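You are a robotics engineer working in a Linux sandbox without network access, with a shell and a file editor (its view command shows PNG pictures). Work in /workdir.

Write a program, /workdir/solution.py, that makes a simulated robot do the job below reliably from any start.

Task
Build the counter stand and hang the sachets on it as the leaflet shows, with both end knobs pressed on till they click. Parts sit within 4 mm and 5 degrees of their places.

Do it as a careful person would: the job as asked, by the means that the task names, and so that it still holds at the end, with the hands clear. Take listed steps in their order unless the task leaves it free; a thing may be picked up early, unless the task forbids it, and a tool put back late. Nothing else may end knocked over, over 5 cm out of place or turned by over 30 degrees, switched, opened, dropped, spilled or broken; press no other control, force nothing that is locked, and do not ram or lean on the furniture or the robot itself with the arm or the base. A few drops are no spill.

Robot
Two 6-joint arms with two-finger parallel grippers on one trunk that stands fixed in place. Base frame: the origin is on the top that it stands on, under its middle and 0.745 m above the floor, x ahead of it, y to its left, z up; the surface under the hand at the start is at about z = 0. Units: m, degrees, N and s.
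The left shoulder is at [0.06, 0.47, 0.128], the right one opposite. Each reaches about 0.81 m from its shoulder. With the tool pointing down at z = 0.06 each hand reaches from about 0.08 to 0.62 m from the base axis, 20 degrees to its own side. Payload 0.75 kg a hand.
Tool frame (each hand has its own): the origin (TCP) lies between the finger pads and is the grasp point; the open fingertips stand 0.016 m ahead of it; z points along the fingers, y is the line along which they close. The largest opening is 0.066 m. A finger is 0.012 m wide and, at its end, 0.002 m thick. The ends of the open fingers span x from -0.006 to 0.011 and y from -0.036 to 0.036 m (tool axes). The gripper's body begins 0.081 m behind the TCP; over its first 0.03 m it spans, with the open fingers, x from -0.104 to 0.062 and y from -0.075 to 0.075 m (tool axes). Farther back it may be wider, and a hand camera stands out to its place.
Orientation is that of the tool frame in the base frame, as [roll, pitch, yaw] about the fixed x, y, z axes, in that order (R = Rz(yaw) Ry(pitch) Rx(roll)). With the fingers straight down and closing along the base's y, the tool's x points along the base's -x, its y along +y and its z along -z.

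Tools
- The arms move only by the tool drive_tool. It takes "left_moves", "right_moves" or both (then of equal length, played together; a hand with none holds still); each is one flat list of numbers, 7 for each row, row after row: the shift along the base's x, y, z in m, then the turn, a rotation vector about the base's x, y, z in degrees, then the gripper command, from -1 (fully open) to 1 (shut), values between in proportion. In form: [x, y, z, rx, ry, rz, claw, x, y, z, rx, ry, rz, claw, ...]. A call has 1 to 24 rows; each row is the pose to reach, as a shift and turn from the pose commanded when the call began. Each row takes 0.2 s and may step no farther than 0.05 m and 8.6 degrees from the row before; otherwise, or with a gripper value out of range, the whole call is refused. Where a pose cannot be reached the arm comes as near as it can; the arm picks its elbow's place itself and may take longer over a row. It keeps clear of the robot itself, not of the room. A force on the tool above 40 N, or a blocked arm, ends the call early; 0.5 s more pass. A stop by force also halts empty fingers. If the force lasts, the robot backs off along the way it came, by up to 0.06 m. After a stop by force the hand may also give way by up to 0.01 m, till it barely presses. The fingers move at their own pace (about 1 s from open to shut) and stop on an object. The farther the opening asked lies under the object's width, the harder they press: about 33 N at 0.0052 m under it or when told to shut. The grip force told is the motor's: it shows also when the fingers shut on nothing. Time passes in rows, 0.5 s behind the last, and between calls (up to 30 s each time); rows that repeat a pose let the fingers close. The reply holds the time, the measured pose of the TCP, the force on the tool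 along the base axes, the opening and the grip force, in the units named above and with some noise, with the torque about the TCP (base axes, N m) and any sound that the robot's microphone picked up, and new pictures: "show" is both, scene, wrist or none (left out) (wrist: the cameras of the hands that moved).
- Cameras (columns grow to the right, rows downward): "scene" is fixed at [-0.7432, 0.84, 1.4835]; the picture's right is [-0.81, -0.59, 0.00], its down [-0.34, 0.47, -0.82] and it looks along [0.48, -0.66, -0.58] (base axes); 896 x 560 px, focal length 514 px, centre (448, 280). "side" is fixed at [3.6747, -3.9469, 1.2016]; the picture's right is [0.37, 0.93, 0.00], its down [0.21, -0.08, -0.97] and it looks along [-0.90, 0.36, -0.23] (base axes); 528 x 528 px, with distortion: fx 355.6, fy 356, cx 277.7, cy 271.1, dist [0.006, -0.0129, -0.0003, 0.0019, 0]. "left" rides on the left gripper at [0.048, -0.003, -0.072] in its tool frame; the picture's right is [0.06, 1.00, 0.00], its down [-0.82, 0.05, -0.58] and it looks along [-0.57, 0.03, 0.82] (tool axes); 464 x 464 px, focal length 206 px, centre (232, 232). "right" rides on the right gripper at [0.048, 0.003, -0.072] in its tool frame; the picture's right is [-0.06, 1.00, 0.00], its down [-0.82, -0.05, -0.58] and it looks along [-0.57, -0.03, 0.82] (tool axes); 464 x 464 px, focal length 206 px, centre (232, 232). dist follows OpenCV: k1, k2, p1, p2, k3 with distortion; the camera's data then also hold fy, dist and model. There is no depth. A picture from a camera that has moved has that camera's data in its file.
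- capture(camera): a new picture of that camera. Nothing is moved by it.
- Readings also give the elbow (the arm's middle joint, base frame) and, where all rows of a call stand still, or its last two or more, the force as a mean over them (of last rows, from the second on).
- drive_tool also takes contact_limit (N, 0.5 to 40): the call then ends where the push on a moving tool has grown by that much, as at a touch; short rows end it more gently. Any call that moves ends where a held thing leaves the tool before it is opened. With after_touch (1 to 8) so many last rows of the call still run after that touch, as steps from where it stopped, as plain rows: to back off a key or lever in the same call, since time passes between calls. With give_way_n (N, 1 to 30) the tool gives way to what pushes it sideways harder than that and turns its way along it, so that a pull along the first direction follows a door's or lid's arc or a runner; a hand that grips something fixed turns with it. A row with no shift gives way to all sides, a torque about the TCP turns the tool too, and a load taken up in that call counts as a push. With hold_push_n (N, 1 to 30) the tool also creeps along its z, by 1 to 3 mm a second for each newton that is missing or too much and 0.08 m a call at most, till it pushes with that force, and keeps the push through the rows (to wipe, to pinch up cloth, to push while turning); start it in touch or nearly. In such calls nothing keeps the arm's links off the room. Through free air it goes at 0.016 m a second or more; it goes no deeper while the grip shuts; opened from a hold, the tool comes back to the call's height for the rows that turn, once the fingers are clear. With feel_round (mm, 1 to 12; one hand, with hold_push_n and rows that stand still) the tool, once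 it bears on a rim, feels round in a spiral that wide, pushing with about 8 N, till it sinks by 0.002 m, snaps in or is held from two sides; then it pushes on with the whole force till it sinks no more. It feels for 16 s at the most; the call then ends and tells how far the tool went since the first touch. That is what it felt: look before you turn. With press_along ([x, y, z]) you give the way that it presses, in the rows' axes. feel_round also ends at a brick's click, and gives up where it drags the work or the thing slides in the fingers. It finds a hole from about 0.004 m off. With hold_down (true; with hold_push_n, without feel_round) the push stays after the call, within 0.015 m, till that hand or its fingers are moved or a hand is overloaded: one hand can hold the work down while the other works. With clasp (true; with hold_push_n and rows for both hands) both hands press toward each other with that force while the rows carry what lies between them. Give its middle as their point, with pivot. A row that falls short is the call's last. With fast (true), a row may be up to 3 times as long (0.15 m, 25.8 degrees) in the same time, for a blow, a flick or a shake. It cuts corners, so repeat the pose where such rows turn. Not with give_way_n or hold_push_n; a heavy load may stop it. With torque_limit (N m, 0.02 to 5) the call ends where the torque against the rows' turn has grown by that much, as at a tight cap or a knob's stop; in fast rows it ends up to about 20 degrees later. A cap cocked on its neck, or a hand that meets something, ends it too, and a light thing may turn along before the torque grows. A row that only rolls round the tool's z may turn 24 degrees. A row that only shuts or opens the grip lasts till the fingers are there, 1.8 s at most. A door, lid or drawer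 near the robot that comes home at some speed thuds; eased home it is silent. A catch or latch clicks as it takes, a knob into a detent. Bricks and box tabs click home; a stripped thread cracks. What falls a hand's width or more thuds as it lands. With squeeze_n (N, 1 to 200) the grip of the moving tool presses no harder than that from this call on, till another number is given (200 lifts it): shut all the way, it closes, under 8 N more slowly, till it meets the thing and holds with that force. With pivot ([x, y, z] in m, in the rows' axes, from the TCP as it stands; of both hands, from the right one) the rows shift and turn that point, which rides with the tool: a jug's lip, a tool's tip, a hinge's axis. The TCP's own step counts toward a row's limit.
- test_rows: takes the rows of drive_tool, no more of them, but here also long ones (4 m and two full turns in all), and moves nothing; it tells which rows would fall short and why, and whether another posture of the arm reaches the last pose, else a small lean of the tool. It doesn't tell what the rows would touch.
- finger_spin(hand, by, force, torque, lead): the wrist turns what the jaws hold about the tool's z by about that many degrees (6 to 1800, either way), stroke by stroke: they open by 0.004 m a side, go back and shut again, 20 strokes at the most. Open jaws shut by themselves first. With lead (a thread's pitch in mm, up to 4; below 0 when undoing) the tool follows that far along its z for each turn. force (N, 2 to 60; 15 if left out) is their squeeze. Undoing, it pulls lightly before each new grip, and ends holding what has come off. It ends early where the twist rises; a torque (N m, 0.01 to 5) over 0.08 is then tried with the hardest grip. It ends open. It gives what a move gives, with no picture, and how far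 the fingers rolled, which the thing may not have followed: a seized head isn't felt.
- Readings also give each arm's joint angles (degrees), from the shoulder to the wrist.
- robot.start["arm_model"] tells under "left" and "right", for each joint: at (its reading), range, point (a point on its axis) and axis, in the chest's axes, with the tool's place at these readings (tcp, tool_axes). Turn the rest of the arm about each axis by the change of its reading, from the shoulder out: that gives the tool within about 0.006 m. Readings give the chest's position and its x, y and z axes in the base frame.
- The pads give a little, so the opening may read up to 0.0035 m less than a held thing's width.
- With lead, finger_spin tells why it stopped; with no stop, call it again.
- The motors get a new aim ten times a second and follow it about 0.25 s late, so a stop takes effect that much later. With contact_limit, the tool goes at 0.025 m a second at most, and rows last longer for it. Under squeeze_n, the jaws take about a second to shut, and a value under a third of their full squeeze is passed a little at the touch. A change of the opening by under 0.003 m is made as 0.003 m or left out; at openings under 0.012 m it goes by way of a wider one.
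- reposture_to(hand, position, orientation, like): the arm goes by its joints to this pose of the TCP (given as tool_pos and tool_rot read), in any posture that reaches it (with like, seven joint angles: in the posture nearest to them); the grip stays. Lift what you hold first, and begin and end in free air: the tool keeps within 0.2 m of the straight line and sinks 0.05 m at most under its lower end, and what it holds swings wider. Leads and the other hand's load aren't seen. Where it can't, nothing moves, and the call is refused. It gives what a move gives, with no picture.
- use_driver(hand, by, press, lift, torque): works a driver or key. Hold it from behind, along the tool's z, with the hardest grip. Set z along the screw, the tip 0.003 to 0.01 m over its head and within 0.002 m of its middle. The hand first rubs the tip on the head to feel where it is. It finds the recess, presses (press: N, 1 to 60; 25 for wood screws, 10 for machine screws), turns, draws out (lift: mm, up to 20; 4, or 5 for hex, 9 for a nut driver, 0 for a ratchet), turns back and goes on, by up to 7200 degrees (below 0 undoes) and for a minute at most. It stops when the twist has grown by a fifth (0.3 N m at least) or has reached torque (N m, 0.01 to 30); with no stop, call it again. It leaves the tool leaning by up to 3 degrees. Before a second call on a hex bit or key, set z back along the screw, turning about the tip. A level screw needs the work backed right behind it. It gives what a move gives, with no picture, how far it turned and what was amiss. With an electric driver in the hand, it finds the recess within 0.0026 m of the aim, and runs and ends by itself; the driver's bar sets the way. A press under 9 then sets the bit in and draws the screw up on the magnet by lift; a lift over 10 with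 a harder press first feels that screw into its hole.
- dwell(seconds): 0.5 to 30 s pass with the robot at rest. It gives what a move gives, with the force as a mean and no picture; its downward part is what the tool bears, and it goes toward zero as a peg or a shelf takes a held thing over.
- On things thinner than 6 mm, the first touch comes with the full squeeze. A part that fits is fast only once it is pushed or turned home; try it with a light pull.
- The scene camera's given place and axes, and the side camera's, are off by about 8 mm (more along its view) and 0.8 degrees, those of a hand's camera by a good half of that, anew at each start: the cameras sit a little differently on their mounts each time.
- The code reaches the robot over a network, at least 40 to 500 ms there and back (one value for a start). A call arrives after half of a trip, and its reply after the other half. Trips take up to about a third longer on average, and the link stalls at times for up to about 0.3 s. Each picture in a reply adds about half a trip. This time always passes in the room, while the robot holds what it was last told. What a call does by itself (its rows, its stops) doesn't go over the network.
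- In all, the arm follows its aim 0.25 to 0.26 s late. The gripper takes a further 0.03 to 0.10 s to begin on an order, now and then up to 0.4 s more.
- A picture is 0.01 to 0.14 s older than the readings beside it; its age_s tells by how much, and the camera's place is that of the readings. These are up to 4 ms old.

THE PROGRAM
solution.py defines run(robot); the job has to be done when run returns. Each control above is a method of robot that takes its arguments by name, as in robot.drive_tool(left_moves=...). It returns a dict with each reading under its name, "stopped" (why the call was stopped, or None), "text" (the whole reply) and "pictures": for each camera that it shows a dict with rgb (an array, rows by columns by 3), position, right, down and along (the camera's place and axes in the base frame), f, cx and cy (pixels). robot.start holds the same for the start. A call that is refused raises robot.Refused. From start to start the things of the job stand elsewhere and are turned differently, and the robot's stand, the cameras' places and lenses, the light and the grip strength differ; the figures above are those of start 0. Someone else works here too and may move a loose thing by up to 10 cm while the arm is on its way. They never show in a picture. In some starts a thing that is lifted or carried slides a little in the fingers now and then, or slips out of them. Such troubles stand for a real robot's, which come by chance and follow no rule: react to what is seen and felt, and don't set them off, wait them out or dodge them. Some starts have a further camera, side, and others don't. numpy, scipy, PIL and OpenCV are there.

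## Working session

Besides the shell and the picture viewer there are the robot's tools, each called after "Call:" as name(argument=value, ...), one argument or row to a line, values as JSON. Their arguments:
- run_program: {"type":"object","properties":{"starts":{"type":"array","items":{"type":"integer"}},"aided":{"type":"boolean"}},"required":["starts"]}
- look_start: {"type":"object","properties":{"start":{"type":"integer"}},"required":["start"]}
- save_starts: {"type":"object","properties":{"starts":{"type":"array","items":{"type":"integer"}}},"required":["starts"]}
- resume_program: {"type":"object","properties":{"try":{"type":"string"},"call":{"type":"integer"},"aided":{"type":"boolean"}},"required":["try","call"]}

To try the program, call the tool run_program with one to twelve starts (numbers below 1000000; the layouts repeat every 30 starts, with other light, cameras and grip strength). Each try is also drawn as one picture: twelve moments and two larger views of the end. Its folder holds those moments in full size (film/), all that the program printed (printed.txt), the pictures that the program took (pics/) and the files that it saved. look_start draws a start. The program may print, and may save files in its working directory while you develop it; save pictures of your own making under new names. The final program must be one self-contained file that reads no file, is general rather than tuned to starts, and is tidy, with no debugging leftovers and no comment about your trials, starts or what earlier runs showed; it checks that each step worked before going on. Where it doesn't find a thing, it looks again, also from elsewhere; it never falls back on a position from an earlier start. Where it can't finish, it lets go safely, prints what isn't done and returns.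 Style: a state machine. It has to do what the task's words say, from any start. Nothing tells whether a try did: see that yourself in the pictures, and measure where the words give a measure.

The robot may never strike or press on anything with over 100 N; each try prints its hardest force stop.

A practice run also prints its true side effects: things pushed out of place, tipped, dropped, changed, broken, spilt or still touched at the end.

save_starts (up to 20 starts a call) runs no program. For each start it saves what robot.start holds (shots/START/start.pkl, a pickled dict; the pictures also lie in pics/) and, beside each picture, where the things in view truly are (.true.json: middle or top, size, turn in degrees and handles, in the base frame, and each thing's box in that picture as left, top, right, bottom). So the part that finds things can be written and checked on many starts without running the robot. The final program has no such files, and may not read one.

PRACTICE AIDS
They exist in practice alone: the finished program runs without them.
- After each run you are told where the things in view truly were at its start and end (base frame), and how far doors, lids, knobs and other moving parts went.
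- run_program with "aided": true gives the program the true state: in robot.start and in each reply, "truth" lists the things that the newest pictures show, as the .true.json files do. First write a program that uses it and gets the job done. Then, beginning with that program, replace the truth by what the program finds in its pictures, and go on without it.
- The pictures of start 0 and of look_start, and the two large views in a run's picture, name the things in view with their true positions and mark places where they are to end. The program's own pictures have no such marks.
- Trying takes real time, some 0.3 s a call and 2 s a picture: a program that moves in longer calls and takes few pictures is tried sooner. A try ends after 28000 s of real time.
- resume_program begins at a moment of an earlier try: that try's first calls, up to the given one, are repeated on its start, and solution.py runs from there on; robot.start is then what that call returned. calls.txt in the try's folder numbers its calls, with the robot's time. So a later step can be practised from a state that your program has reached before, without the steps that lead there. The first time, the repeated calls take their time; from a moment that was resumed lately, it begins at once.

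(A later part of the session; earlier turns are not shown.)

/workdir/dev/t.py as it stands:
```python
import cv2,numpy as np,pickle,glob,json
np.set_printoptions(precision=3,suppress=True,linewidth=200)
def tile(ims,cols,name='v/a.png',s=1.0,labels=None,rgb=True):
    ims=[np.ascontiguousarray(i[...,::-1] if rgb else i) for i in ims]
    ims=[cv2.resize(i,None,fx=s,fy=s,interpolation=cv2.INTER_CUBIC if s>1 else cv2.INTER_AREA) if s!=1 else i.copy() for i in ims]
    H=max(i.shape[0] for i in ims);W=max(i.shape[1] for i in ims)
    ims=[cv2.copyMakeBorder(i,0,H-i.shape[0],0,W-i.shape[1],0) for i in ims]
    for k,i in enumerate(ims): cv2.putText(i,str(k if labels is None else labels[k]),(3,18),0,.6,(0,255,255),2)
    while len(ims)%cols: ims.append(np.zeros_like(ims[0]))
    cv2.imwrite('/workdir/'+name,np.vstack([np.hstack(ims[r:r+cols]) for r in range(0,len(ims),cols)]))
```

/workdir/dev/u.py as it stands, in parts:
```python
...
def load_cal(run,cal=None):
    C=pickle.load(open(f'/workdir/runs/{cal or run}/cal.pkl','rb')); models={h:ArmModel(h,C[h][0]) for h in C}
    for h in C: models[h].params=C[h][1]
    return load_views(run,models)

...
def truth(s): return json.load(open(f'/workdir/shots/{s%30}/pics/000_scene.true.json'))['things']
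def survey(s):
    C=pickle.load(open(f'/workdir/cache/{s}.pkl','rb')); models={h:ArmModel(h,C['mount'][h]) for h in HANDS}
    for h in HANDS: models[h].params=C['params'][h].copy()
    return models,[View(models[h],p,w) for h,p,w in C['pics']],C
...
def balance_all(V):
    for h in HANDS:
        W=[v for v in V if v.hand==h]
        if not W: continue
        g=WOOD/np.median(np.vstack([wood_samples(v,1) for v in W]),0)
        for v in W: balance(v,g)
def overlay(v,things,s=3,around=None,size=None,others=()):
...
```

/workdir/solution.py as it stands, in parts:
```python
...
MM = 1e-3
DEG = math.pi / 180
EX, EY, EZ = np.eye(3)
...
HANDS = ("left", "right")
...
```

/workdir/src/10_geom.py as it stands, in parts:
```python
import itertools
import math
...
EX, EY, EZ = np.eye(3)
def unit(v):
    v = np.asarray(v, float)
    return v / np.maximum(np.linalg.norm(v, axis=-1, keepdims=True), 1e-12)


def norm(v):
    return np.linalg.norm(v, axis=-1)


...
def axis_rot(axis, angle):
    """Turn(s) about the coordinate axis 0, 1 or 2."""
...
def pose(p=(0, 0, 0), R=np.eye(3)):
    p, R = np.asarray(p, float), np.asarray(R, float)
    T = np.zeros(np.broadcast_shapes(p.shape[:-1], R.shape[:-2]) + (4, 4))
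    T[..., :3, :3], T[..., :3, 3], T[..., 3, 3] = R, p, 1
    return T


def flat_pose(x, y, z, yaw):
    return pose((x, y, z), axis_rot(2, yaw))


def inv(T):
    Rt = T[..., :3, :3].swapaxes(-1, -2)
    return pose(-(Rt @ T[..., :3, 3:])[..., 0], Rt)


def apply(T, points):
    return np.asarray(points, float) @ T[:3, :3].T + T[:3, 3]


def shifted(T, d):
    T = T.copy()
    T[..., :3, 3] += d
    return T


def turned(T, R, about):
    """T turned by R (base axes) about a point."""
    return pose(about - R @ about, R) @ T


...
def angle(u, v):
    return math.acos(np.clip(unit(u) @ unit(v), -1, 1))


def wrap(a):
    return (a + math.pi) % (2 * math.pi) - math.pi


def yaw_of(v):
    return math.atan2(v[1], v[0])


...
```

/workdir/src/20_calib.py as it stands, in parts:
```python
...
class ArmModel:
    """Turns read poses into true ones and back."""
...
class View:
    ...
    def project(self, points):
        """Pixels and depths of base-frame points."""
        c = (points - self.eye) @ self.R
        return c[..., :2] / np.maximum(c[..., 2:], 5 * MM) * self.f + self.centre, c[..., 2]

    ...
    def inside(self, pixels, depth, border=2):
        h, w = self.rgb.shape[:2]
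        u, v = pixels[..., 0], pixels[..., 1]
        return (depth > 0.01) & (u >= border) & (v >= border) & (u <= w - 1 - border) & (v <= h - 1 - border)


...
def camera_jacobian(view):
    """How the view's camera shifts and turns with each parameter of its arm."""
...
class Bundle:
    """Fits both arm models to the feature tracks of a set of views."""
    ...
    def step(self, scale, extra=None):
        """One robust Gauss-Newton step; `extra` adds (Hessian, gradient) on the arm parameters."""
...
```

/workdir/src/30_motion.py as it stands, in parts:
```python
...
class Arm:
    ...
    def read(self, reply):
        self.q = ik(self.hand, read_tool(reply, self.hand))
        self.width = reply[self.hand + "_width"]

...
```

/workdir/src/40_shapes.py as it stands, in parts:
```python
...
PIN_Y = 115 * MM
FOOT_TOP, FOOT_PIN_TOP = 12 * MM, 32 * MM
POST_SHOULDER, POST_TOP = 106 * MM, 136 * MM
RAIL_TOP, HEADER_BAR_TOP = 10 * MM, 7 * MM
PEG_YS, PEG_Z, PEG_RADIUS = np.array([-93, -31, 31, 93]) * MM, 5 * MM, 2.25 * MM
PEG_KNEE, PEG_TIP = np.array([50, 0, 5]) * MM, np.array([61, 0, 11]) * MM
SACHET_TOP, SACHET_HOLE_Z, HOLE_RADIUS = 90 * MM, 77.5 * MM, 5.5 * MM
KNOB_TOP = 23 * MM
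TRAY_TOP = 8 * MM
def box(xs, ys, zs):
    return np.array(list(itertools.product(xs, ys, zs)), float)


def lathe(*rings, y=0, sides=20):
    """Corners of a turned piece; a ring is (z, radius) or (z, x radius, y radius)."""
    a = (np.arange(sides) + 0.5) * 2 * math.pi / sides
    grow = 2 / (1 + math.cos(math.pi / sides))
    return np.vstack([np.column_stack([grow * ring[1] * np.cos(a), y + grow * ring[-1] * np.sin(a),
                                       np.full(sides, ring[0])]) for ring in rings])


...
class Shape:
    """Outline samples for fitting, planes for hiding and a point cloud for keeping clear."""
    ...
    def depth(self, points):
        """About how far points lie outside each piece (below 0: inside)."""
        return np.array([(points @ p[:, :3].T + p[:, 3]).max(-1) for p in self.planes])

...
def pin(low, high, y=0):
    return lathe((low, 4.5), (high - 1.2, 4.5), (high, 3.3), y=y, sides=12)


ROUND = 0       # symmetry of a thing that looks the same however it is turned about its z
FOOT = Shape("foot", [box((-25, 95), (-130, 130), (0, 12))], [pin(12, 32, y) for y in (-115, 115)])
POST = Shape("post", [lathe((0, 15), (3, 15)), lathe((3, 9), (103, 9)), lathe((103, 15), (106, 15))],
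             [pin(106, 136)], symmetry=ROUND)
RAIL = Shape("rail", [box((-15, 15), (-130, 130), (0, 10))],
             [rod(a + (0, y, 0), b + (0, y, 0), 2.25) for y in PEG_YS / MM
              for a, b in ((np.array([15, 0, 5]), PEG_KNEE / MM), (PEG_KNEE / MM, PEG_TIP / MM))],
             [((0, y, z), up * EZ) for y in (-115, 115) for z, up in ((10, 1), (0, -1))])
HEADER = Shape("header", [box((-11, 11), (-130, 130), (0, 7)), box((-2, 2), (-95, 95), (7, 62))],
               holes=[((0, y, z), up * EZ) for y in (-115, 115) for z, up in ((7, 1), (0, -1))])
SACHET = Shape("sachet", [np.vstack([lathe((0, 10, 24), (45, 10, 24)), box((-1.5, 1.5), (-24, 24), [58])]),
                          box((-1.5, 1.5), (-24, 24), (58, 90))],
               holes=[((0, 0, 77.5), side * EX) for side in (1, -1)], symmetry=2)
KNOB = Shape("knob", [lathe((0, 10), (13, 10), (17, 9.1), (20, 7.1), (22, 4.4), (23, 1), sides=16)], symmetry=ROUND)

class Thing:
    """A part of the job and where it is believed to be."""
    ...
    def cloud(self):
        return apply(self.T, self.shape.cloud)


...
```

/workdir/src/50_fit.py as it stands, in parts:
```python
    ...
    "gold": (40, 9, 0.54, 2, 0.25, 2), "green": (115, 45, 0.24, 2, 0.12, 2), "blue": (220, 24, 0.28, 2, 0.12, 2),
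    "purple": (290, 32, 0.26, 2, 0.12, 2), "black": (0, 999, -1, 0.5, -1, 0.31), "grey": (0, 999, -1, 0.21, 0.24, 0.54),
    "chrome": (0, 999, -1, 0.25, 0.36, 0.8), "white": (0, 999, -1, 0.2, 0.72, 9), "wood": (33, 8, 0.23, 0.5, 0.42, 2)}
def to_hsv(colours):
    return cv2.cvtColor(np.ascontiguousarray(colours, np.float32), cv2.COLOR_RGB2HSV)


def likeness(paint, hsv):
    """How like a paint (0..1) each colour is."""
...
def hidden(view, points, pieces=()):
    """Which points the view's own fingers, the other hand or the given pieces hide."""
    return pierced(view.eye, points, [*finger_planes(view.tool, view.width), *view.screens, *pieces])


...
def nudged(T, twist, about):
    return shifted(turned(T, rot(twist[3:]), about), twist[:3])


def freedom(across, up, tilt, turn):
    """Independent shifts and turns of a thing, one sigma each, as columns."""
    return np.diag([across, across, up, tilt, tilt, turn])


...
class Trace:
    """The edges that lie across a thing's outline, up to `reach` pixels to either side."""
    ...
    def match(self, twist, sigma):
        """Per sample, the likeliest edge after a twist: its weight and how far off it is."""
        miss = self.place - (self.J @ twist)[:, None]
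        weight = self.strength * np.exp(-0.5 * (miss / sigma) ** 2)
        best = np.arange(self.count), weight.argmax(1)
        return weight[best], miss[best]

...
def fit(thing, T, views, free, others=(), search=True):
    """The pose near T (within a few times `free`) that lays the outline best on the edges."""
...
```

```bash
cd /workdir && python - <<'E'
import re
s=open('src/40_shapes.py').read()
s=s.replace("FOOT_TOP, FOOT_PIN_TOP = 12 * MM","FOOT_TOP, FOOT_PIN_TOP = 14 * MM")
s=s.replace('''def lathe(*rings''','''def slab(extent, bevel):
    """A box with its edges taken off."""
    return np.vstack([box(*[(low + bevel * (i != k), high - bevel * (i != k)) for i, (low, high) in enumerate(extent)])
                      for k in range(3)])


def lathe(*rings''')
s=s.replace("lathe((low, 4.5), (high - 1.2, 4.5), (high, 3.3), y=y, sides=12)","lathe((low, 4.4), (high - 2, 4.4), (high, 3.4), y=y, sides=12)")
s=s.replace('''[box((-25, 95), (-130, 130), (0, 12))], [pin(12, 32, y)''','''[slab(((-25, 95), (-130, 130), (4, 14)), 1.6)], [pin(14, 32, y)''')
open('src/40_shapes.py','w').write(s)
s=open('src/50_fit.py').read()
s=s.replace('"grey": (0, 999, -1, 0.21, 0.24, 0.54)','"grey": (0, 999, -1, 0.3, -1, 0.56)')
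open('src/50_fit.py','w').write(s)
E
cat > /tmp/dims.py <<'E'
exec(open('dev/u.py').read())
m,V=load_cal('007_start17'); balance_all(V)
COL={'hazelnut':'orange','pistachio':'green','chickpea':'blue','raisin':'purple'}
def pose_of(t,shape):
    T=flat_pose(*t['centre'],(t['yaw']-90)*DEG); return T@pose(-shape.middle)
def descend(name,make,things,p,steps,its=2):
    p=np.array(p,float); Ts=[]
    for c,T in things:
        f=fit(Thing(make(*p),c,T),T,V,freedom(6*MM,3*MM,1*DEG,3*DEG)); Ts.append(f.T); print(' ',c,round(f.score,2),f.count,(f.T[:3,3]-T[:3,3])/MM,end='')
    def ev(p):
        sh=make(*p); return np.mean([fit(Thing(sh,c,T),T,V,freedom(2*MM,2*MM,1*DEG,1*DEG),search=False).score for (c,_),T in zip(things,Ts)])
    best=ev(p); print('\n',name,best)
    for it in range(its):
        for i,d in enumerate(steps):
            for sg in (1,-1):
                q=p.copy(); q[i]+=sg*d; e=ev(q)
                if e>best+.001: best,p=e,q; break
    print(p,best)
TR=[t for t in truth(17) if t['tilt']==0]
posts=[t for t in TR if t['name']=='post']
def colour(t):
    T=pose_of(t,POST); return max(('black','chrome'),key=lambda c:fit(Thing(POST,c,T),T,V,freedom(6*MM,3*MM,1*DEG,3*DEG)).score)
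descend('post',lambda f0,r0,r,f1,sh,r1:Shape("post",[lathe((0,r0),(f0,r0)),lathe((f0,r),(sh-f1,r)),lathe((sh-f1,r1),(sh,r1))],[pin(sh,136)]),[(colour(t),pose_of(t,POST)) for t in posts],(3,15,9,3,106,15),(1,.5,.5,1,1,.5),3)
descend('sachet',lambda a,b,z1,z2,th,w,hz:Shape("sachet",[np.vstack([lathe((0,a,b),(z1,a,b)),box((-th,th),(-w,w),[z2])]),box((-th,th),(-w,w),(z2,90))],holes=[((0,0,hz),side*EX) for side in (1,-1)]),[(COL[t['name'].split()[0]],pose_of(t,SACHET)) for t in TR if 'sachet' in t['name']],(10,24,45,58,1.5,24,77.5),(.7,.5,5,3,.4,.5,.5),3)
descend('header',lambda a,h,t,w,top:Shape("header",[box((-a,a),(-130,130),(0,h)),box((-t,t),(-w,w),(h,top))],holes=[((0,y,z),up*EZ) for y in (-115,115) for z,up in ((h,1),(0,-1))]),[('yellow',pose_of(t,HEADER)) for t in TR if 'header' in t['name']],(11,7,2,95,62),(.5,.7,.5,1,1),3)
E
python /tmp/dims.py
```

```text
  chrome 0.4 154 [-6.35   1.63   1.485]  black 0.65 302 [-5.403  1.434 -0.096]  chrome 0.42 176 [-6.445  0.949  0.424]
 post 0.4896499254747215
[  3.   14.5   8.5   4.  105.   14.5] 0.5306179434673477
  orange 0.68 156 [-6.011  1.71   0.688]  green 0.49 410 [-5.592  1.744 -0.608]  blue 0.35 221 [-6.862  3.508  1.618]  purple 0.53 180 [-6.444  1.596 -0.417]  purple 0.39 283 [-7.066  2.234  0.394]  blue 0.52 157 [-6.83   1.091 -1.458]  green 0.5 324 [-5.885  1.156 -0.401]  orange 0.54 255 [-9.7    1.607  0.282]
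 sachet 0.5007485848029507
[ 9.3 23.5 45.  55.   1.5 24.  78. ] 0.528570070692909
  yellow 0.7 523 [-5.419  2.24   0.14 ]
 header 0.6993130363901757
[11.5  7.7  1.5 94.  62. ] 0.7536391602624744
```

```bash
cd /workdir && python - <<'E'
s=open('src/40_shapes.py').read()
s=s.replace("RAIL_TOP, HEADER_BAR_TOP = 10 * MM, 7 * MM","RAIL_TOP, HEADER_BAR_TOP = 10 * MM, 8 * MM")
s=s.replace("90 * MM, 77.5 * MM, 5.5 * MM","90 * MM, 78 * MM, 5.5 * MM")
s=s.replace("[lathe((0, 15), (3, 15)), lathe((3, 9), (103, 9)), lathe((103, 15), (106, 15))]","[lathe((0, 14.7), (3, 14.7)), lathe((3, 8.7), (102, 8.7)), lathe((102, 14.7), (105.6, 14.7))]")
s=s.replace("[pin(106, 136)]","[pin(105.6, 136)]")
s=s.replace("[box((-11, 11), (-130, 130), (0, 7)), box((-2, 2), (-95, 95), (7, 62))]","[box((-11.2, 11.2), (-130, 130), (0, 8)), box((-1.5, 1.5), (-94.5, 94.5), (8, 62))]")
s=s.replace("for z, up in ((7, 1), (0, -1))","for z, up in ((8, 1), (0, -1))")
s=s.replace("lathe((0, 10, 24), (45, 10, 24)), box((-1.5, 1.5), (-24, 24), [58])","lathe((0, 9.5, 23.7), (45, 9.5, 23.7)), box((-1.5, 1.5), (-24, 24), [56])")
s=s.replace("box((-1.5, 1.5), (-24, 24), (58, 90))","box((-1.5, 1.5), (-24, 24), (56, 90))").replace("(0, 0, 77.5)","(0, 0, 78)")
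open('src/40_shapes.py','w').write(s)
E
grep -n "^FOOT\|^POST\|^HEADER\|^SACHET\|^RAIL" src/40_shapes.py
python - <<'E'
exec(open('/workdir/dev/u.py').read())
for s in range(30):
    L=[]
    for t in truth(s):
        if t['tilt']>3: L.append('%s(%d,%d,%d t%d)'%(t['name'][:4],*np.round(np.array(t['centre'])*1000),t['tilt']))
    f=truth(s)[0]; print(s,'foot',np.round(np.array(f['centre'][:2])*1000).astype(int),round(wrap((f['yaw']-90)*DEG)/DEG),len(truth(s)),*L)
E
```

```text
6:FOOT_TOP, FOOT_PIN_TOP = 14 * MM, 32 * MM
7:POST_SHOULDER, POST_TOP = 106 * MM, 136 * MM
8:RAIL_TOP, HEADER_BAR_TOP = 10 * MM, 8 * MM
11:SACHET_TOP, SACHET_HOLE_Z, HOLE_RADIUS = 90 * MM, 78 * MM, 5.5 * MM
109:FOOT = Shape("foot", [slab(((-25, 95), (-130, 130), (4, 14)), 1.6)], [pin(14, 32, y) for y in (-115, 115)])
110:POST = Shape("post", [lathe((0, 14.7), (3, 14.7)), lathe((3, 8.7), (102, 8.7)), lathe((102, 14.7), (105.6, 14.7))],
112:RAIL = Shape("rail", [box((-15, 15), (-130, 130), (0, 10))],
116:HEADER = Shape("header", [box((-11.2, 11.2), (-130, 130), (0, 8)), box((-1.5, 1.5), (-94.5, 94.5), (8, 62))],
118:SACHET = Shape("sachet", [np.vstack([lathe((0, 9.5, 23.7), (45, 9.5, 23.7)), box((-1.5, 1.5), (-24, 24), [56])]),
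0 foot [278 -26] -79 16 pist(164,-225,50 t16) rais(210,-184,11 t96) haze(186,42,14 t86) head(533,-302,7 t100)
1 foot [320 -19] -67 16 pist(166,-205,9 t91)
2 foot [ 314 -135] -102 16 chic(335,409,9 t91)
3 foot [382  -4] -72 16 haze(329,100,9 t91)
4 foot [275 -34] 104 16 rais(150,-304,11 t96) rais(139,90,9 t91) pist(132,-173,9 t91)
5 foot [373 -52] -9 16 rais(378,-480,20 t95) post(326,-440,23 t90) chic(212,-394,50 t14)
6 foot [388 -93] -79 16
7 foot [354 -27] 91 16 post(177,108,15 t90) chic(211,496,9 t91) post(328,527,15 t90)
8 foot [340 -38] -73 16 post(156,208,15 t90) post(158,-287,15 t90) rais(291,511,9 t91)
9 foot [361 -57] 86 16
10 foot [336  58] 69 16 post(403,616,15 t90) post(148,-99,15 t90)
11 foot [338 -89] 72 16 post(209,-11,15 t90) post(243,-175,17 t88) post(154,-345,15 t90) chic(162,-266,9 t91)
12 foot [270 -79] -67 16 post(236,17,17 t88) post(111,-348,15 t90)
13 foot [388 -10] -175 16 pist(289,-96,9 t91) chic(151,220,9 t91) haze(276,108,13 t87)
14 foot [343 -77] 101 16 haze(158,141,9 t91)
15 foot [329 -91] 83 16 haze(298,-1,13 t88) chic(213,400,9 t91) pist(159,-274,9 t91)
16 foot [ 361 -107] 113 16 post(148,124,15 t90) post(190,-189,15 t90) haze(183,365,9 t91) chic(180,-573,9 t91)
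17 foot [387  -2] 177 16 post(171,-112,15 t90)
18 foot [260 -79] 117 16 post(104,158,15 t90)
19 foot [353 -55] -94 16 post(149,-179,15 t90) haze(210,214,49 t13) post(148,271,15 t90) haze(258,96,9 t91)
20 foot [ 437 -124] 93 16 pist(270,-155,9 t91)
21 foot [342 -12] 117 16 chic(208,493,9 t91) post(219,64,17 t88) post(162,-305,15 t90)
22 foot [ 383 -116] -110 16 post(216,-177,15 t90) haze(214,-2,9 t91)
23 foot [357 -90] 97 16 haze(185,157,9 t91) chic(159,328,9 t91)
24 foot [ 417 -163] 99 16 post(160,-320,15 t90) post(148,153,15 t90)
25 foot [372  83] 93 16 post(152,-168,15 t90) pist(182,-292,9 t91)
26 foot [338   1] -70 16 chic(345,460,50 t18) chic(185,-340,9 t91)
27 foot [352  17] -113 16 post(153,-169,15 t90) rais(226,569,9 t91) haze(322,561,9 t91)
28 foot [280 -89] -87 16 post(103,145,15 t90) pist(230,-175,17 t91) haze(275,40,9 t91)
29 foot [255 -16] -88 16
```

```bash
cd /workdir && cat > src/55_detect.py <<'E'
# ----------------------------------------------------------------------------
# Finding things.  The views vote on the paint of each cell above the bench;
# shapes are tried on the votes, and the likely ones are fitted to the edges.
# ----------------------------------------------------------------------------
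CELL, LEVEL = 4 * MM, 7 * MM
GRID_LOW, GRID_SIZE = np.array([-0.06, -0.72, 0.003]), np.array([186, 361, 22])
VOTED = ("red", "orange", "yellow", "green", "blue", "purple", "black", "grey", "chrome", "white", "wood")
KIT = ((FOOT, "grey", 1), (RAIL, "red", 2), (HEADER, "yellow", 1), (SACHET, "orange", 2), (SACHET, "green", 2),
       (SACHET, "blue", 2), (SACHET, "purple", 2), (POST, "black", 2), (POST, "chrome", 2), (KNOB, "gold", 2))
RESTS = {FOOT: [0], RAIL: [0], HEADER: [0, 100, -100], SACHET: [0, 91], POST: [0, 90], KNOB: [0, 90]}   # tilts


def clear_pixels(view):
    """Where the picture shows something below the camera that is not a hand."""
    height, width = view.rgb.shape[:2]
    rays = view.rays(np.mgrid[0:width:8, 0:height:8].T.reshape(-1, 2) + 3.5)
    clear = (rays[:, 2] < -0.15) & ~hidden(view, view.eye + rays)
    clear = cv2.erode(clear.astype(np.uint8).reshape(math.ceil(height / 8), -1), np.ones((2, 2), np.uint8))
    return np.kron(clear, np.ones((8, 8), np.uint8))[:height, :width]


def cell_of(points):
    return np.rint((points - GRID_LOW) / (CELL, CELL, LEVEL)).astype(int)


class Votes:
    """For each cell, the share of the views that see each paint there."""

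    def __init__(self, views):
        tally = np.zeros((GRID_SIZE[2], GRID_SIZE[0], GRID_SIZE[1], 3), np.int32)      # a byte for each paint
        for view in views[-60:]:
            hsv = to_hsv(view.rgb * (view.gain / 255))
            marks = np.dstack([4 * likeness(paint, hsv) + 0.5 for paint in VOTED] + [np.full(hsv.shape[:2], 4)])
            marks = np.ascontiguousarray(marks.astype(np.uint8) * clear_pixels(view)[..., None]).view(np.int32)
            K = np.array([[view.f, 0, view.centre[0]], [0, view.f, view.centre[1]], [0, 0, 1]]) @ view.R.T
            for level in range(GRID_SIZE[2]):
                corner = GRID_LOW + level * LEVEL * EZ - view.eye
                if corner[2] < -0.02:
                    tally[level] += cv2.warpPerspective(
                        marks, K @ np.column_stack([CELL * EY, CELL * EX, corner]), (GRID_SIZE[1], GRID_SIZE[0]),
                        flags=cv2.INTER_NEAREST | cv2.WARP_INVERSE_MAP)
        self.tally = tally.view(np.uint8).transpose(1, 2, 0, 3)

    def share(self, paint):
        paint = "yellow" if paint == "gold" else paint
        return self.tally[..., VOTED.index(paint)] / (self.tally[..., -1] + np.float32(3))

    def spots(self):
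        """The base-frame x and y of each column of cells."""
        return GRID_LOW[:2] + CELL * np.moveaxis(np.indices(GRID_SIZE[:2]), 0, -1)


def resting(shape, tilt):
    """The shape's pose when it lies tilted so on z = 0, with its middle over the origin."""
    T = pose(R=axis_rot(1, tilt * DEG))
    lowest = 0 if tilt == 0 else apply(T, shape.corners)[:, 2].min()
    return shifted(T, -np.r_[apply(T, shape.middle)[:2], lowest])


@functools.lru_cache(None)
def template(shape, tilt):
    """Points on a resting shape's paint, and points of free air around it."""
    T, draw = resting(shape, tilt), np.random.default_rng(0)
    painted = shape.depth(shape.cloud)[:len(shape.painted_planes)].min(0) < 0.5 * MM
    inner = apply(T, shape.cloud[painted])
    inner = inner[inner[:, 2] > min(4 * MM, inner[:, 2].mean())]
    around = inner[draw.integers(len(inner), size=900)] + draw.normal(size=(900, 3)) * (12 * MM, 12 * MM, 4 * MM)
    around = around[(cKDTree(apply(T, shape.cloud)).query(around)[0] > 7 * MM) & (around[:, 2] > 0)
                    & (shape.depth(apply(inv(T), around)).min(0) > 0)]
    return inner[draw.choice(len(inner), 70)], around[:70]


def proposals(votes, shape, colour, most, where):
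    """The likeliest rest poses for a kind of thing, with how well they suit the votes."""
    share, found = np.pad(votes.share(colour), ((40, 40), (40, 40), (0, 4))), []
    steps, flat = np.array(share.strides) // share.itemsize, share.ravel()
    stride = 2 if shape.radius > 0.1 else 1
    for tilt, base in itertools.product(RESTS[shape], (0, TRAY_TOP)):
        inner, around = (points + base * EZ for points in template(shape, tilt))
        level = cell_of(np.median(inner, 0))[2]
        near = ndimage.maximum_filter(share[40:-40, 40:-40, level], 2 * stride + 1 + 8 * (shape is RAIL)) * where
        cells = np.argwhere(near[::stride, ::stride] > 0.3) * stride
        cells = cells[np.argsort(-near[tuple(cells.T)])[:2500]]
        if not len(cells):
            continue
        origin = (cells + 40) @ steps[:2]
        turns = 1 if tilt == 0 and shape.symmetry == ROUND else 60 if stride == 2 else 24
        yaws = np.arange(turns // (2 if tilt == 0 and shape.symmetry == 2 else 1)) * 2 * math.pi / turns

        def mean(points, yaw):
            offsets = cell_of(points @ axis_rot(2, yaw).T + GRID_LOW * (1, 1, 0)) @ steps
            return flat[origin[:, None] + offsets].mean(1)

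        scores = np.array([mean(inner, yaw) - 0.8 * mean(around, yaw) for yaw in yaws])
        best, spots = scores.max(0), GRID_LOW[:2] + CELL * cells
        for _ in range(most):
            i = best.argmax()
            if best[i] > 0.08:
                found.append((best[i], tilt, flat_pose(*spots[i], base, yaws[scores[:, i].argmax()]) @ resting(shape, tilt)))
            best[norm(spots - spots[i]) < min(0.6 * shape.radius + 0.01, 0.04)] = 0
    kept = []
    for score, tilt, T in sorted(found, key=lambda f: -f[0]):
        if not any(tilt == k[1] and norm(apply(T, shape.middle) - apply(k[2], shape.middle)) < 0.02 for k in kept):
            kept.append((score, tilt, T))
    return [(score, T) for score, _, T in kept[:most]]


def best_views(thing, views, most=7):
    """The views that show the thing largest, from as many sides as can be."""
    points = apply(thing.T, thing.shape.cloud[::len(thing.shape.cloud) // 24])
    sights = np.array([thing.middle - view.eye for view in views])
    worth = np.array([np.mean(view.inside(*view.project(points), 6) & ~hidden(view, points)) for view in views])
    worth, chosen = worth / np.maximum(norm(sights), 0.15), []
    while len(chosen) < most and worth.max() > 0.3:
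        chosen.append(worth.argmax())
        worth = worth * (1 - 0.5 * np.maximum(unit(sights) @ unit(sights[chosen[-1]]), 0) ** 16)
        worth[chosen] = 0
    return [views[i] for i in chosen]


def end_for_end(shape, T):
    """The pose with the paint in the same place, but turned half round."""
    paint = np.vstack(shape.pieces[:len(shape.painted_planes)])
    return turned(T, axis_rot(2, math.pi), apply(T, (paint.min(0) + paint.max(0)) / 2))


def overlap(a, b):
    """The share of the smaller thing that lies within the other."""
    a, b = sorted((a, b), key=lambda thing: thing.shape.radius)
    if norm(a.middle - b.middle) > a.shape.radius + b.shape.radius:
        return 0.0
    return np.mean(b.shape.depth(apply(inv(b.T) @ a.T, a.shape.cloud[::5])).min(0) < 2 * MM)


def loose_freedom(shape, reach=1.0):
    tilt = (1.0 if shape.radius > 0.1 else 4.0) * DEG
    return freedom(4 * MM * reach, 3 * MM, tilt, reach * min(4 * MM / shape.radius, 15 * DEG))


def detect(votes, views, shape, colour, count, known, where):
    """Up to `count` things of a kind besides the known ones, each with a score."""
    tried = []
    for suits, T in proposals(votes, shape, colour, 2 * count + 2, where):
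        thing = Thing(shape, colour, T)
        if any(overlap(thing, other) > 0.4 for other in known):
            continue
        seen_in = best_views(thing, views)
        fits = [fit(thing, T, seen_in, loose_freedom(shape), known)]
        if not (thing.upright and shape.symmetry != 1):
            fits.append(fit(thing, end_for_end(shape, fits[0].T), seen_in, loose_freedom(shape, 0.7), known))
        best = max(fits, key=lambda f: f.score)
        thing.T = best.T
        tried.append((best.score * best.count / (best.count + 15) + 0.6 * suits, thing))
    found = []
    for score, thing in sorted(tried, key=lambda t: -t[0]):
        if len(found) < count and all(overlap(thing, other) < 0.25 for other in [*known, *(f[1] for f in found)]):
            found.append((score, thing))
    return found
E
sed -i 's/^import itertools/import functools\nimport itertools/' src/10_geom.py
cat >> dev/u.py <<'E'
COL={'hazelnut':'orange','pistachio':'green','chickpea':'blue','raisin':'purple'}
def match_truth(t,TR):
    L=[r for r in TR if t.shape.kind in r['name'] and COL.get(r['name'].split()[0],t.colour)==t.colour]
    if not L: return None
    return min(L,key=lambda r:norm(np.array(r['centre'])-t.middle))
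def compare(t,TR):
    r=match_truth(t,TR)
    if r is None: return None
    d=(t.middle-np.array(r['centre']))/MM; tilt=angle(t.T[:3,2],EZ)/DEG-r['tilt']
    dy=wrap(yaw_of(-t.T[:3,1])-(r['yaw']+180)*DEG)/DEG
    if t.shape.symmetry==2: dy=(dy+90)%180-90
    if t.shape.symmetry==0: dy=0
    return d,tilt,dy
E
cat > /tmp/det.py <<'E'
exec(open('dev/u.py').read())
for s in map(int,sys.argv[1:]):
    m,V,C=survey(s); balance_all(V); t0=time.time()
    votes=Votes(V); t1=time.time(); known=[]; XY=votes.spots()
    where=(norm(XY)>.05)&(np.minimum(norm(XY-(.06,.47)),norm(XY-(.06,-.47)))>.09)
    for shape,colour,n in KIT:
        for sc,t in detect(votes,V,shape,colour,n,known,where):
            known.append(t); c=compare(t,truth(s))
            print(s,'%-14s %.2f'%(t,sc),np.round(t.middle/MM),*([np.round(c[0]),round(c[1]),round(c[2])] if c else [round(angle(t.T[:3,2],EZ)/DEG)]))
    print('time',t1-t0,time.time()-t1)
E
python /tmp/det.py 0 11
```

```text
0 grey foot      1.14 [273. -25.  17.] [-5.  1.  1.] 0 1
0 red rail       1.04 [ 368. -360.   15.] [-2. -0. -0.] 1 0
0 red rail       1.04 [366. 251.  14.] [-5.  1. -1.] 0 0
0 yellow header  1.01 [ 531. -301.    8.] [-2.  1.  1.] 1 180
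0 orange sachet  0.98 [182.  42.  14.] [-4.  0. -0.] 0 0
0 orange sachet  0.61 [277. 215.  50.] [-4.  1. -3.] 1 -1
0 green sachet   0.81 [ 277. -274.   52.] [-3.  0. -1.] 0 0
0 green sachet   0.47 [ 158. -230.   51.] [-6. -5.  1.] -8 17
0 blue sachet    0.78 [ 278. -397.   52.] [-3. -1. -1.] 1 0
0 blue sachet    0.70 [244. 355.  50.] [-5.  0. -3.] 1 -1
0 purple sachet  0.91 [ 207. -185.   10.] [-3. -1. -1.] -1 0
0 purple sachet  0.43 [ 380. -611.   19.] [ 170. -427.    8.] -11 -21
0 black post     0.68 [480. 170.  22.] [230.  14. -54.] 91 0
0 black post     0.59 [ -51. -459.   12.] [-241. -101.  -64.] 89 0
0 chrome post    0.44 [ 100. -716.   21.] [ -90. -358.  -55.] 90 0
0 chrome post    0.36 [281. 715.  26.] [ 98. 533. -50.] 91 0
time 0.9466469287872314 2.2694921493530273Traceback (most recent call last):
  File "/tmp/det.py", line 7, in <module>
    for sc,t in detect(votes,V,shape,colour,n,known,where):
                ~~~~~~^^^^^^^^^^^^^^^^^^^^^^^^^^^^^^^^^^^^
  File "/workdir/src/55_detect.py", line 143, in detect
    for suits, T in proposals(votes, shape, colour, 2 * count + 2, where):
                    ~~~~~~~~~^^^^^^^^^^^^^^^^^^^^^^^^^^^^^^^^^^^^^^^^^^^^
  File "/workdir/src/55_detect.py", line 94, in proposals
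    scores = np.array([mean(inner, yaw) - 0.8 * mean(around, yaw) for yaw in yaws])
                                                ~~~~^^^^^^^^^^^^^
  File "/workdir/src/55_detect.py", line 92, in mean
    return flat[origin[:, None] + offsets].mean(1)
           ~~~~^^^^^^^^^^^^^^^^^^^^^^^^^^^
IndexError: index 3058303 is out of bounds for axis 0 with size 3049956
```

```bash
cd /workdir && cat > /tmp/vv.py <<'E'
exec(open('dev/u.py').read())
ims=[];lab=[]
for s in map(int,sys.argv[1:]):
    m,V,C=survey(s); balance_all(V); votes=Votes(V)
    def top(a): return np.uint8(255*np.clip(a,0,1))[::-1,::-1]
    S={p:votes.share(p) for p in VOTED}
    ims+=[top(np.dstack([S['wood'][...,0],S['white'][...,1],votes.tally[...,0,-1]/50.])),top(np.dstack([S['black'][...,2],S['chrome'][...,2],S['yellow'][...,1]])),top(np.dstack([S['black'][...,10],S['chrome'][...,10],S['white'][...,10]]))]
tile(ims,3,s=1.7)
E
python /tmp/vv.py 0 11 5
```

```text
(no output)
```

View /workdir/v/a.png

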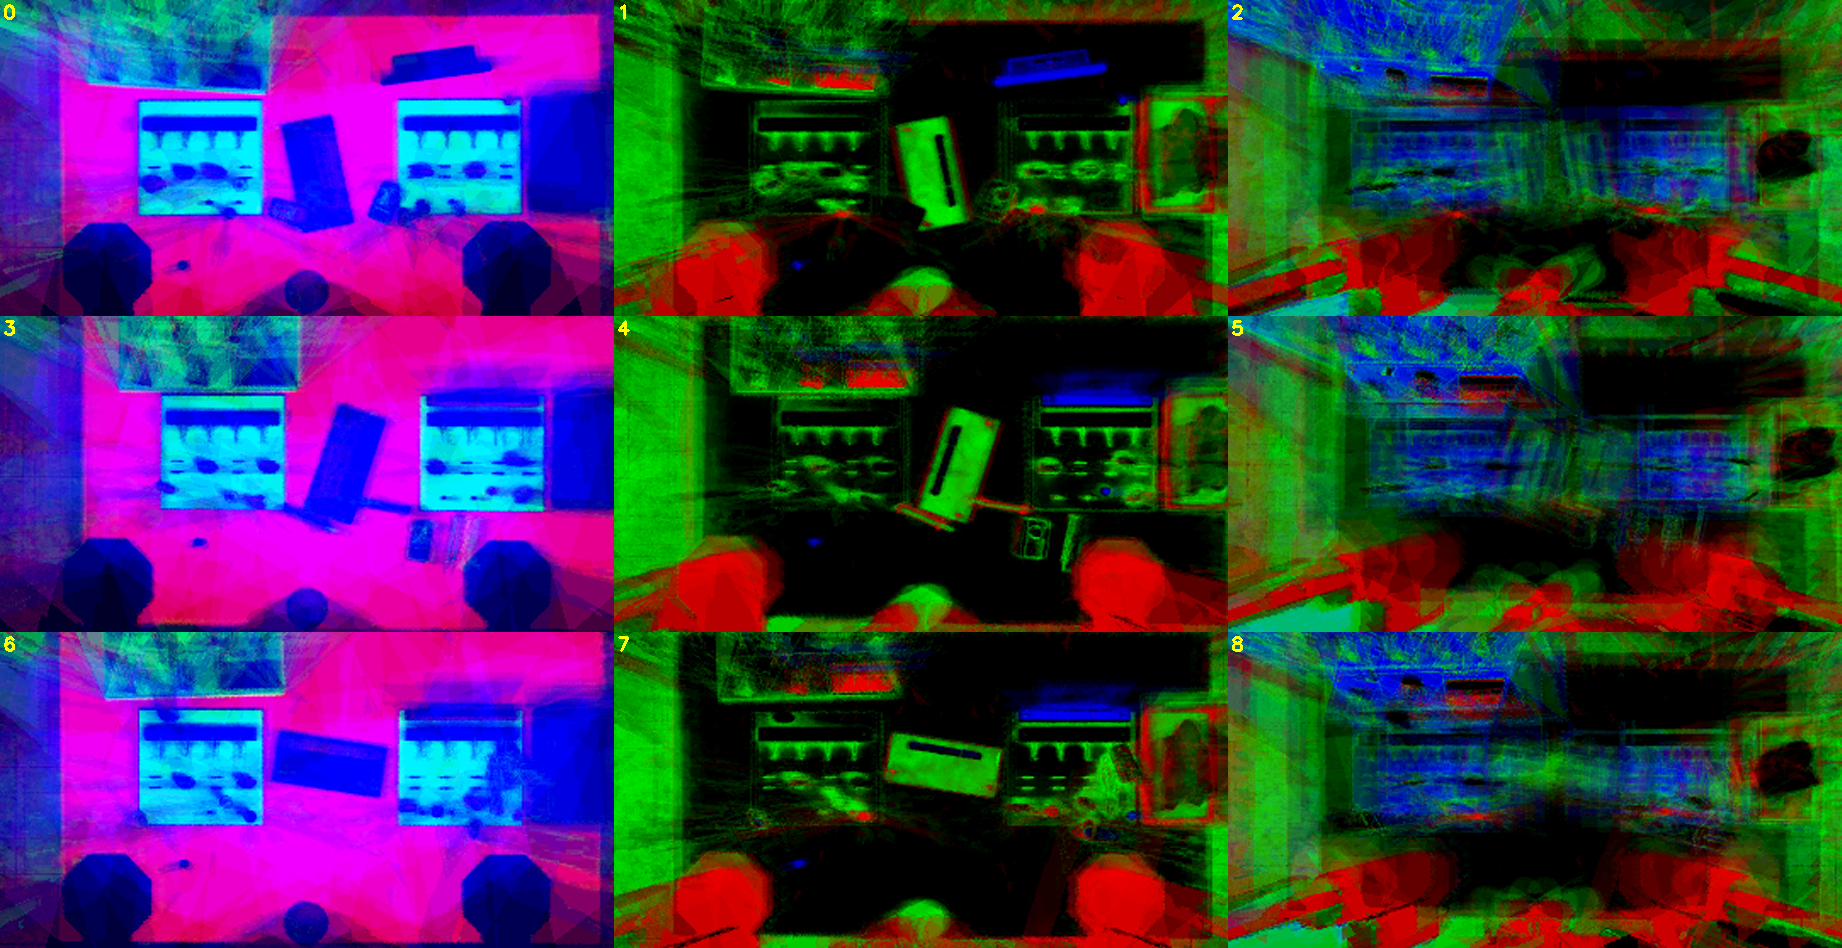

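```bash
cd /workdir && python - <<'E'
s=open('src/40_shapes.py').read()
s=s.replace('''KNOB = Shape(''','''TRAY = Shape("tray", [box((-135, 135), (-145, 145), (0, 8))], symmetry=2)
KNOB = Shape(''')
open('src/40_shapes.py','w').write(s)
s=open('src/55_detect.py').read()
s=s.replace("RESTS = {FOOT: [0],","RESTS = {TRAY: [0], FOOT: [0],")
s=s.replace("np.pad(votes.share(colour), ((40, 40), (40, 40), (0, 4)))","np.pad(votes.share(colour), ((PAD, PAD), (PAD, PAD), (0, 4)))").replace("share[40:-40, 40:-40, level]","share[PAD:-PAD, PAD:-PAD, level]").replace("(cells + 40)","(cells + PAD)")
s=s.replace("CELL, LEVEL = 4 * MM, 7 * MM","CELL, LEVEL, PAD = 4 * MM, 7 * MM, 64")
s=s.replace("itertools.product(RESTS[shape], (0, TRAY_TOP))","itertools.product(RESTS[shape], (0,) if shape in (TRAY, FOOT) else (0, TRAY_TOP))")
s=s.replace("stride = 2 if shape.radius > 0.1 else 1","stride = 3 if shape is TRAY else 2 if shape.radius > 0.1 else 1").replace("60 if stride == 2","60 if stride > 1")
s=s.replace("cells = cells[np.argsort(-near[tuple(cells.T)])[:2500]]","cells = cells[np.argsort(-near[tuple(cells.T)])[:4000]]")
s=s.replace("    inner = inner[inner[:, 2] > min(4 * MM, inner[:, 2].mean())]\n","    inner = inner[inner[:, 2] > min(5 * MM, inner[:, 2].mean())]\n")
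s+='''

def edge_terms(things, views, known):
    """What the things' outlines say about the arm parameters, with the things' own poses left free."""
    size = len(ArmModel.SIGMA)
    H, g = np.zeros((2 * size, 2 * size)), np.zeros(2 * size)
    jacobians = np.zeros((len(views), 6, 2 * size))
    for jacobian, view in zip(jacobians, views):
        at = HANDS.index(view.hand) * size
        jacobian[:, at:at + size] = camera_jacobian(view)
    eyes, steps = np.array([view.eye for view in views]), []
    for thing in things:
        trace = Trace(thing, thing.T, views, known, 6, most=60)
        if trace.count < 20:
            continue
        weight, miss = trace.match(np.zeros(6), 2.0)
        weight *= 0.25 / (1 + (miss / 1.2) ** 2)
        across, turning = trace.J[:, :3], trace.J[:, 3:]
        by_camera = -np.hstack([across, turning + np.cross(trace.about - eyes[trace.owner], across)])
        A = np.hstack([(by_camera[:, None] @ jacobians[trace.owner])[:, 0], trace.J])
        base = thing.T[2, 3] - TRAY_TOP * (thing.T[2, 3] > TRAY_TOP / 2 and thing.shape not in (TRAY, FOOT))
        level = thing.shape in (TRAY, FOOT, RAIL) and thing.T[2, 2] > math.cos(1.5 * DEG)
        off = np.r_[0, 0, base, np.cross(EZ, thing.T[:3, 2])] * level
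        prior = np.r_[0.02, 0.02, [0.4 * MM, 0.1 * DEG, 0.1 * DEG] if level else [0.02, 0.2, 0.2], 0.2] ** -2.0
        full, slope = A.T * weight @ A, -A.T @ (weight * miss)
        own, mixed = np.linalg.inv(full[-6:, -6:] + np.diag(prior)), full[:-6, -6:]
        own_slope = slope[-6:] + prior * off
        H += full[:-6, :-6] - mixed @ own @ mixed.T
        g += slope[:-6] - mixed @ own @ own_slope
        steps.append((thing, trace.about, -own @ own_slope, -own @ mixed.T))
    return (H, g), steps


def refine(bundle, things, rounds):
    """Fits the arm models to the features and to the things' outlines together."""
    def parameters():
        return np.concatenate([bundle.models[hand].params for hand in HANDS])

    for _ in range(rounds):
        extra, steps = edge_terms(things, bundle.views, things)
        before = parameters()
        bundle.step(0.7, extra)
        for thing, about, own, by_arms in steps:
            thing.T = nudged(thing.T, own + by_arms @ (parameters() - before), about)
'''
open('src/55_detect.py','w').write(s)
E
cat > /tmp/det.py <<'E'
exec(open('dev/u.py').read())
for s in map(int,sys.argv[1:]):
    m,V,C=survey(s); balance_all(V); t0=time.time()
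    b=Bundle(m,V); P={h:m[h].params.copy() for h in m}
    for sc in [30,10,4,2,1,.7,.7]: b.step(sc)
    votes=Votes(V); t1=time.time(); known=[]; XY=votes.spots()
    where=(norm(XY)>.05)&(np.minimum(norm(XY-(.06,.47)),norm(XY-(.06,-.47)))>.09)
    for shape,colour,n in ((TRAY,'white',2),)+KIT[:3]:
        for sc,t in detect(votes,V,shape,colour,n,[k for k in known if k.shape is not TRAY],where):
            known.append(t); c=compare(t,truth(s))
            print(s,'%-14s %.2f'%(t,sc),np.round(t.middle/MM),*([np.round(c[0]),round(c[1]),round(c[2])] if c else [round(angle(t.T[:3,2],EZ)/DEG),yaw_of(t.T[:,0])/DEG]))
    t2=time.time()
    for k in range(3):
        refine(b,known,2)
        print([np.round(compare(t,truth(s))[0],1).tolist() for t in known[2:]],[round(fit(t,t.T,V,freedom(1e-6,1e-6,1e-6,1e-6),known,False).score,2) for t in known])
    print('time',t1-t0,t2-t1,time.time()-t2)
E
python /tmp/det.py 0 11 12
```

```text
0 white tray     1.00 [312. 249.   6.] 1 0.1714586598079074
0 white tray     0.89 [ 312. -359.    3.] 0 0.028899984340954685
0 grey foot      1.14 [273. -26.  19.] [-5.  0.  3.] 0 0
0 red rail       1.09 [ 367. -360.   15.] [-3. -0. -0.] 1 0
0 red rail       1.06 [366. 250.  17.] [-5.  0.  2.] 0 0
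0 yellow header  1.01 [ 531. -301.    7.] [-2.  1. -0.] 0 180
[[-4.3, 0.1, 1.4], [-1.8, -1.2, -0.3], [-4.7, 0.2, -0.4], [-1.2, 0.2, 0.4]] [0.74, 0.63, 0.77, 0.66, 0.62, 0.7]
[[-3.9, 0.3, 1.3], [-1.5, -1.2, -0.3], [-4.6, 0.5, -0.5], [-0.9, 0.4, 0.7]] [0.74, 0.62, 0.77, 0.65, 0.61, 0.7]
[[-3.8, 0.4, 1.3], [-1.4, -1.3, -0.3], [-4.5, 0.5, -0.4], [-0.7, 0.6, 0.6]] [0.74, 0.62, 0.77, 0.65, 0.61, 0.7]
time 3.482311487197876 1.0454504489898682 1.8737592697143555
11 white tray     0.87 [363. 196.   6.] 1 -0.19196513068798765
11 white tray     0.73 [ 359. -412.    8.] 0 -0.30806840480127706
11 grey foot      1.15 [332. -91.  19.] [-6. -2.  3.] 0 0
11 red rail       1.12 [416. 197.  16.] [-5. -3.  1.] 1 0
11 red rail       1.10 [ 413. -413.   18.] [-7. -3.  3.] 1 0
11 yellow header  0.68 [ 505. -402.   15.] [ 17.   8. -24.] 99 180
[[-5.1, -1.7, 1.4], [-3.5, -2.4, -0.4], [-5.8, -3.7, -0.5], [18.1, 6.8, -25.5]] [0.6, 0.68, 0.78, 0.65, 0.59, 0.17]
[[-5.1, -1.5, 1.5], [-3.5, -2.2, -0.4], [-5.9, -3.5, -0.5], [17.2, 6.7, -23.8]] [0.6, 0.68, 0.79, 0.66, 0.59, 0.18]
[[-5.2, -1.4, 1.5], [-3.6, -2.2, -0.4], [-6.0, -3.5, -0.5], [16.7, 6.5, -23.1]] [0.6, 0.69, 0.79, 0.66, 0.59, 0.19]
time 3.2096803188323975 0.9908719062805176 1.8071436882019043
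12 white tray     0.93 [320. 250.   3.] 1 -0.061024562962414146
12 white tray     0.64 [ 316. -363.    6.] 0 -0.012222354572388988
12 grey foot      1.13 [270. -79.  16.] [-0. -0.  0.] 0 0
12 red rail       1.12 [378. 233.  15.] [ 3.  1. -0.] 0 0
12 red rail       1.10 [ 369. -361.   17.] [-1. -1.  2.] 1 0
12 yellow header  1.02 [ 437. -361.   41.] [-1. -1.  2.] 1 180
[[1.3, -0.0, 1.0], [3.6, 0.8, -0.4], [1.2, -2.3, -0.6], [0.7, -2.2, 0.2]] [0.72, 0.51, 0.8, 0.7, 0.63, 0.67]
[[1.8, 0.1, 1.0], [3.4, 0.6, -0.3], [1.4, -2.2, -0.5], [0.9, -2.1, 0.3]] [0.71, 0.49, 0.83, 0.7, 0.64, 0.69]
[[1.8, 0.1, 1.1], [3.3, 0.6, -0.3], [1.4, -2.1, -0.5], [0.9, -1.9, 0.5]] [0.71, 0.48, 0.83, 0.7, 0.64, 0.71]
time 2.9539849758148193 1.0023605823516846 1.8288304805755615
```

```bash
cd /workdir && cat > /tmp/h.py <<'E'
exec(open('dev/u.py').read())
ims=[]
for s in (23,12,2,22):
    m,V,C=survey(s); balance_all(V)
    r=[t for t in truth(s) if 'header' in t['name']][0]; print(r)
    T=flat_pose(*r['centre'],(r['yaw']-90)*DEG)@pose(-HEADER.middle); th=Thing(HEADER,'yellow',T)
    W=best_views(th,V); f=fit(th,T,W,loose_freedom(HEADER)); th.T=f.T; print(f.score)
    W=sorted(W,key=lambda v:-abs(unit(th.middle-v.eye)@T[:3,0]))[:3]
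    ims+=[cv2.resize(overlay(v,[th],3,th.middle,.13),None,fx=1.4,fy=1.4) for v in W]
tile(ims,4)
E
python /tmp/h.py
```

```text
{'name': 'header sign', 'centre': [0.495, -0.386, 0.039], 'size': [0.26, 0.022, 0.062], 'yaw': 88.0, 'tilt': 0, 'foot_top_z': [0.008, 0.07], 'box': [365, 301, 412, 340]}
0.7272403068422076
{'name': 'header sign', 'centre': [0.438, -0.36, 0.039], 'size': [0.26, 0.022, 0.062], 'yaw': -90.0, 'tilt': 0, 'foot_top_z': [0.008, 0.07], 'box': [532, 231, 657, 260]}
0.7793232646486512
{'name': 'header sign', 'centre': [0.549, -0.287, 0.031], 'size': [0.26, 0.022, 0.062], 'yaw': -70.0, 'tilt': 0, 'foot_top_z': [0.0, 0.062], 'box': [342, 290, 391, 336]}
0.5366631942653252
{'name': 'header sign', 'centre': [0.488, -0.41, 0.039], 'size': [0.26, 0.022, 0.062], 'yaw': -90.0, 'tilt': 0, 'foot_top_z': [0.008, 0.07], 'box': [348, 294, 393, 316]}
0.7492234017976779
```

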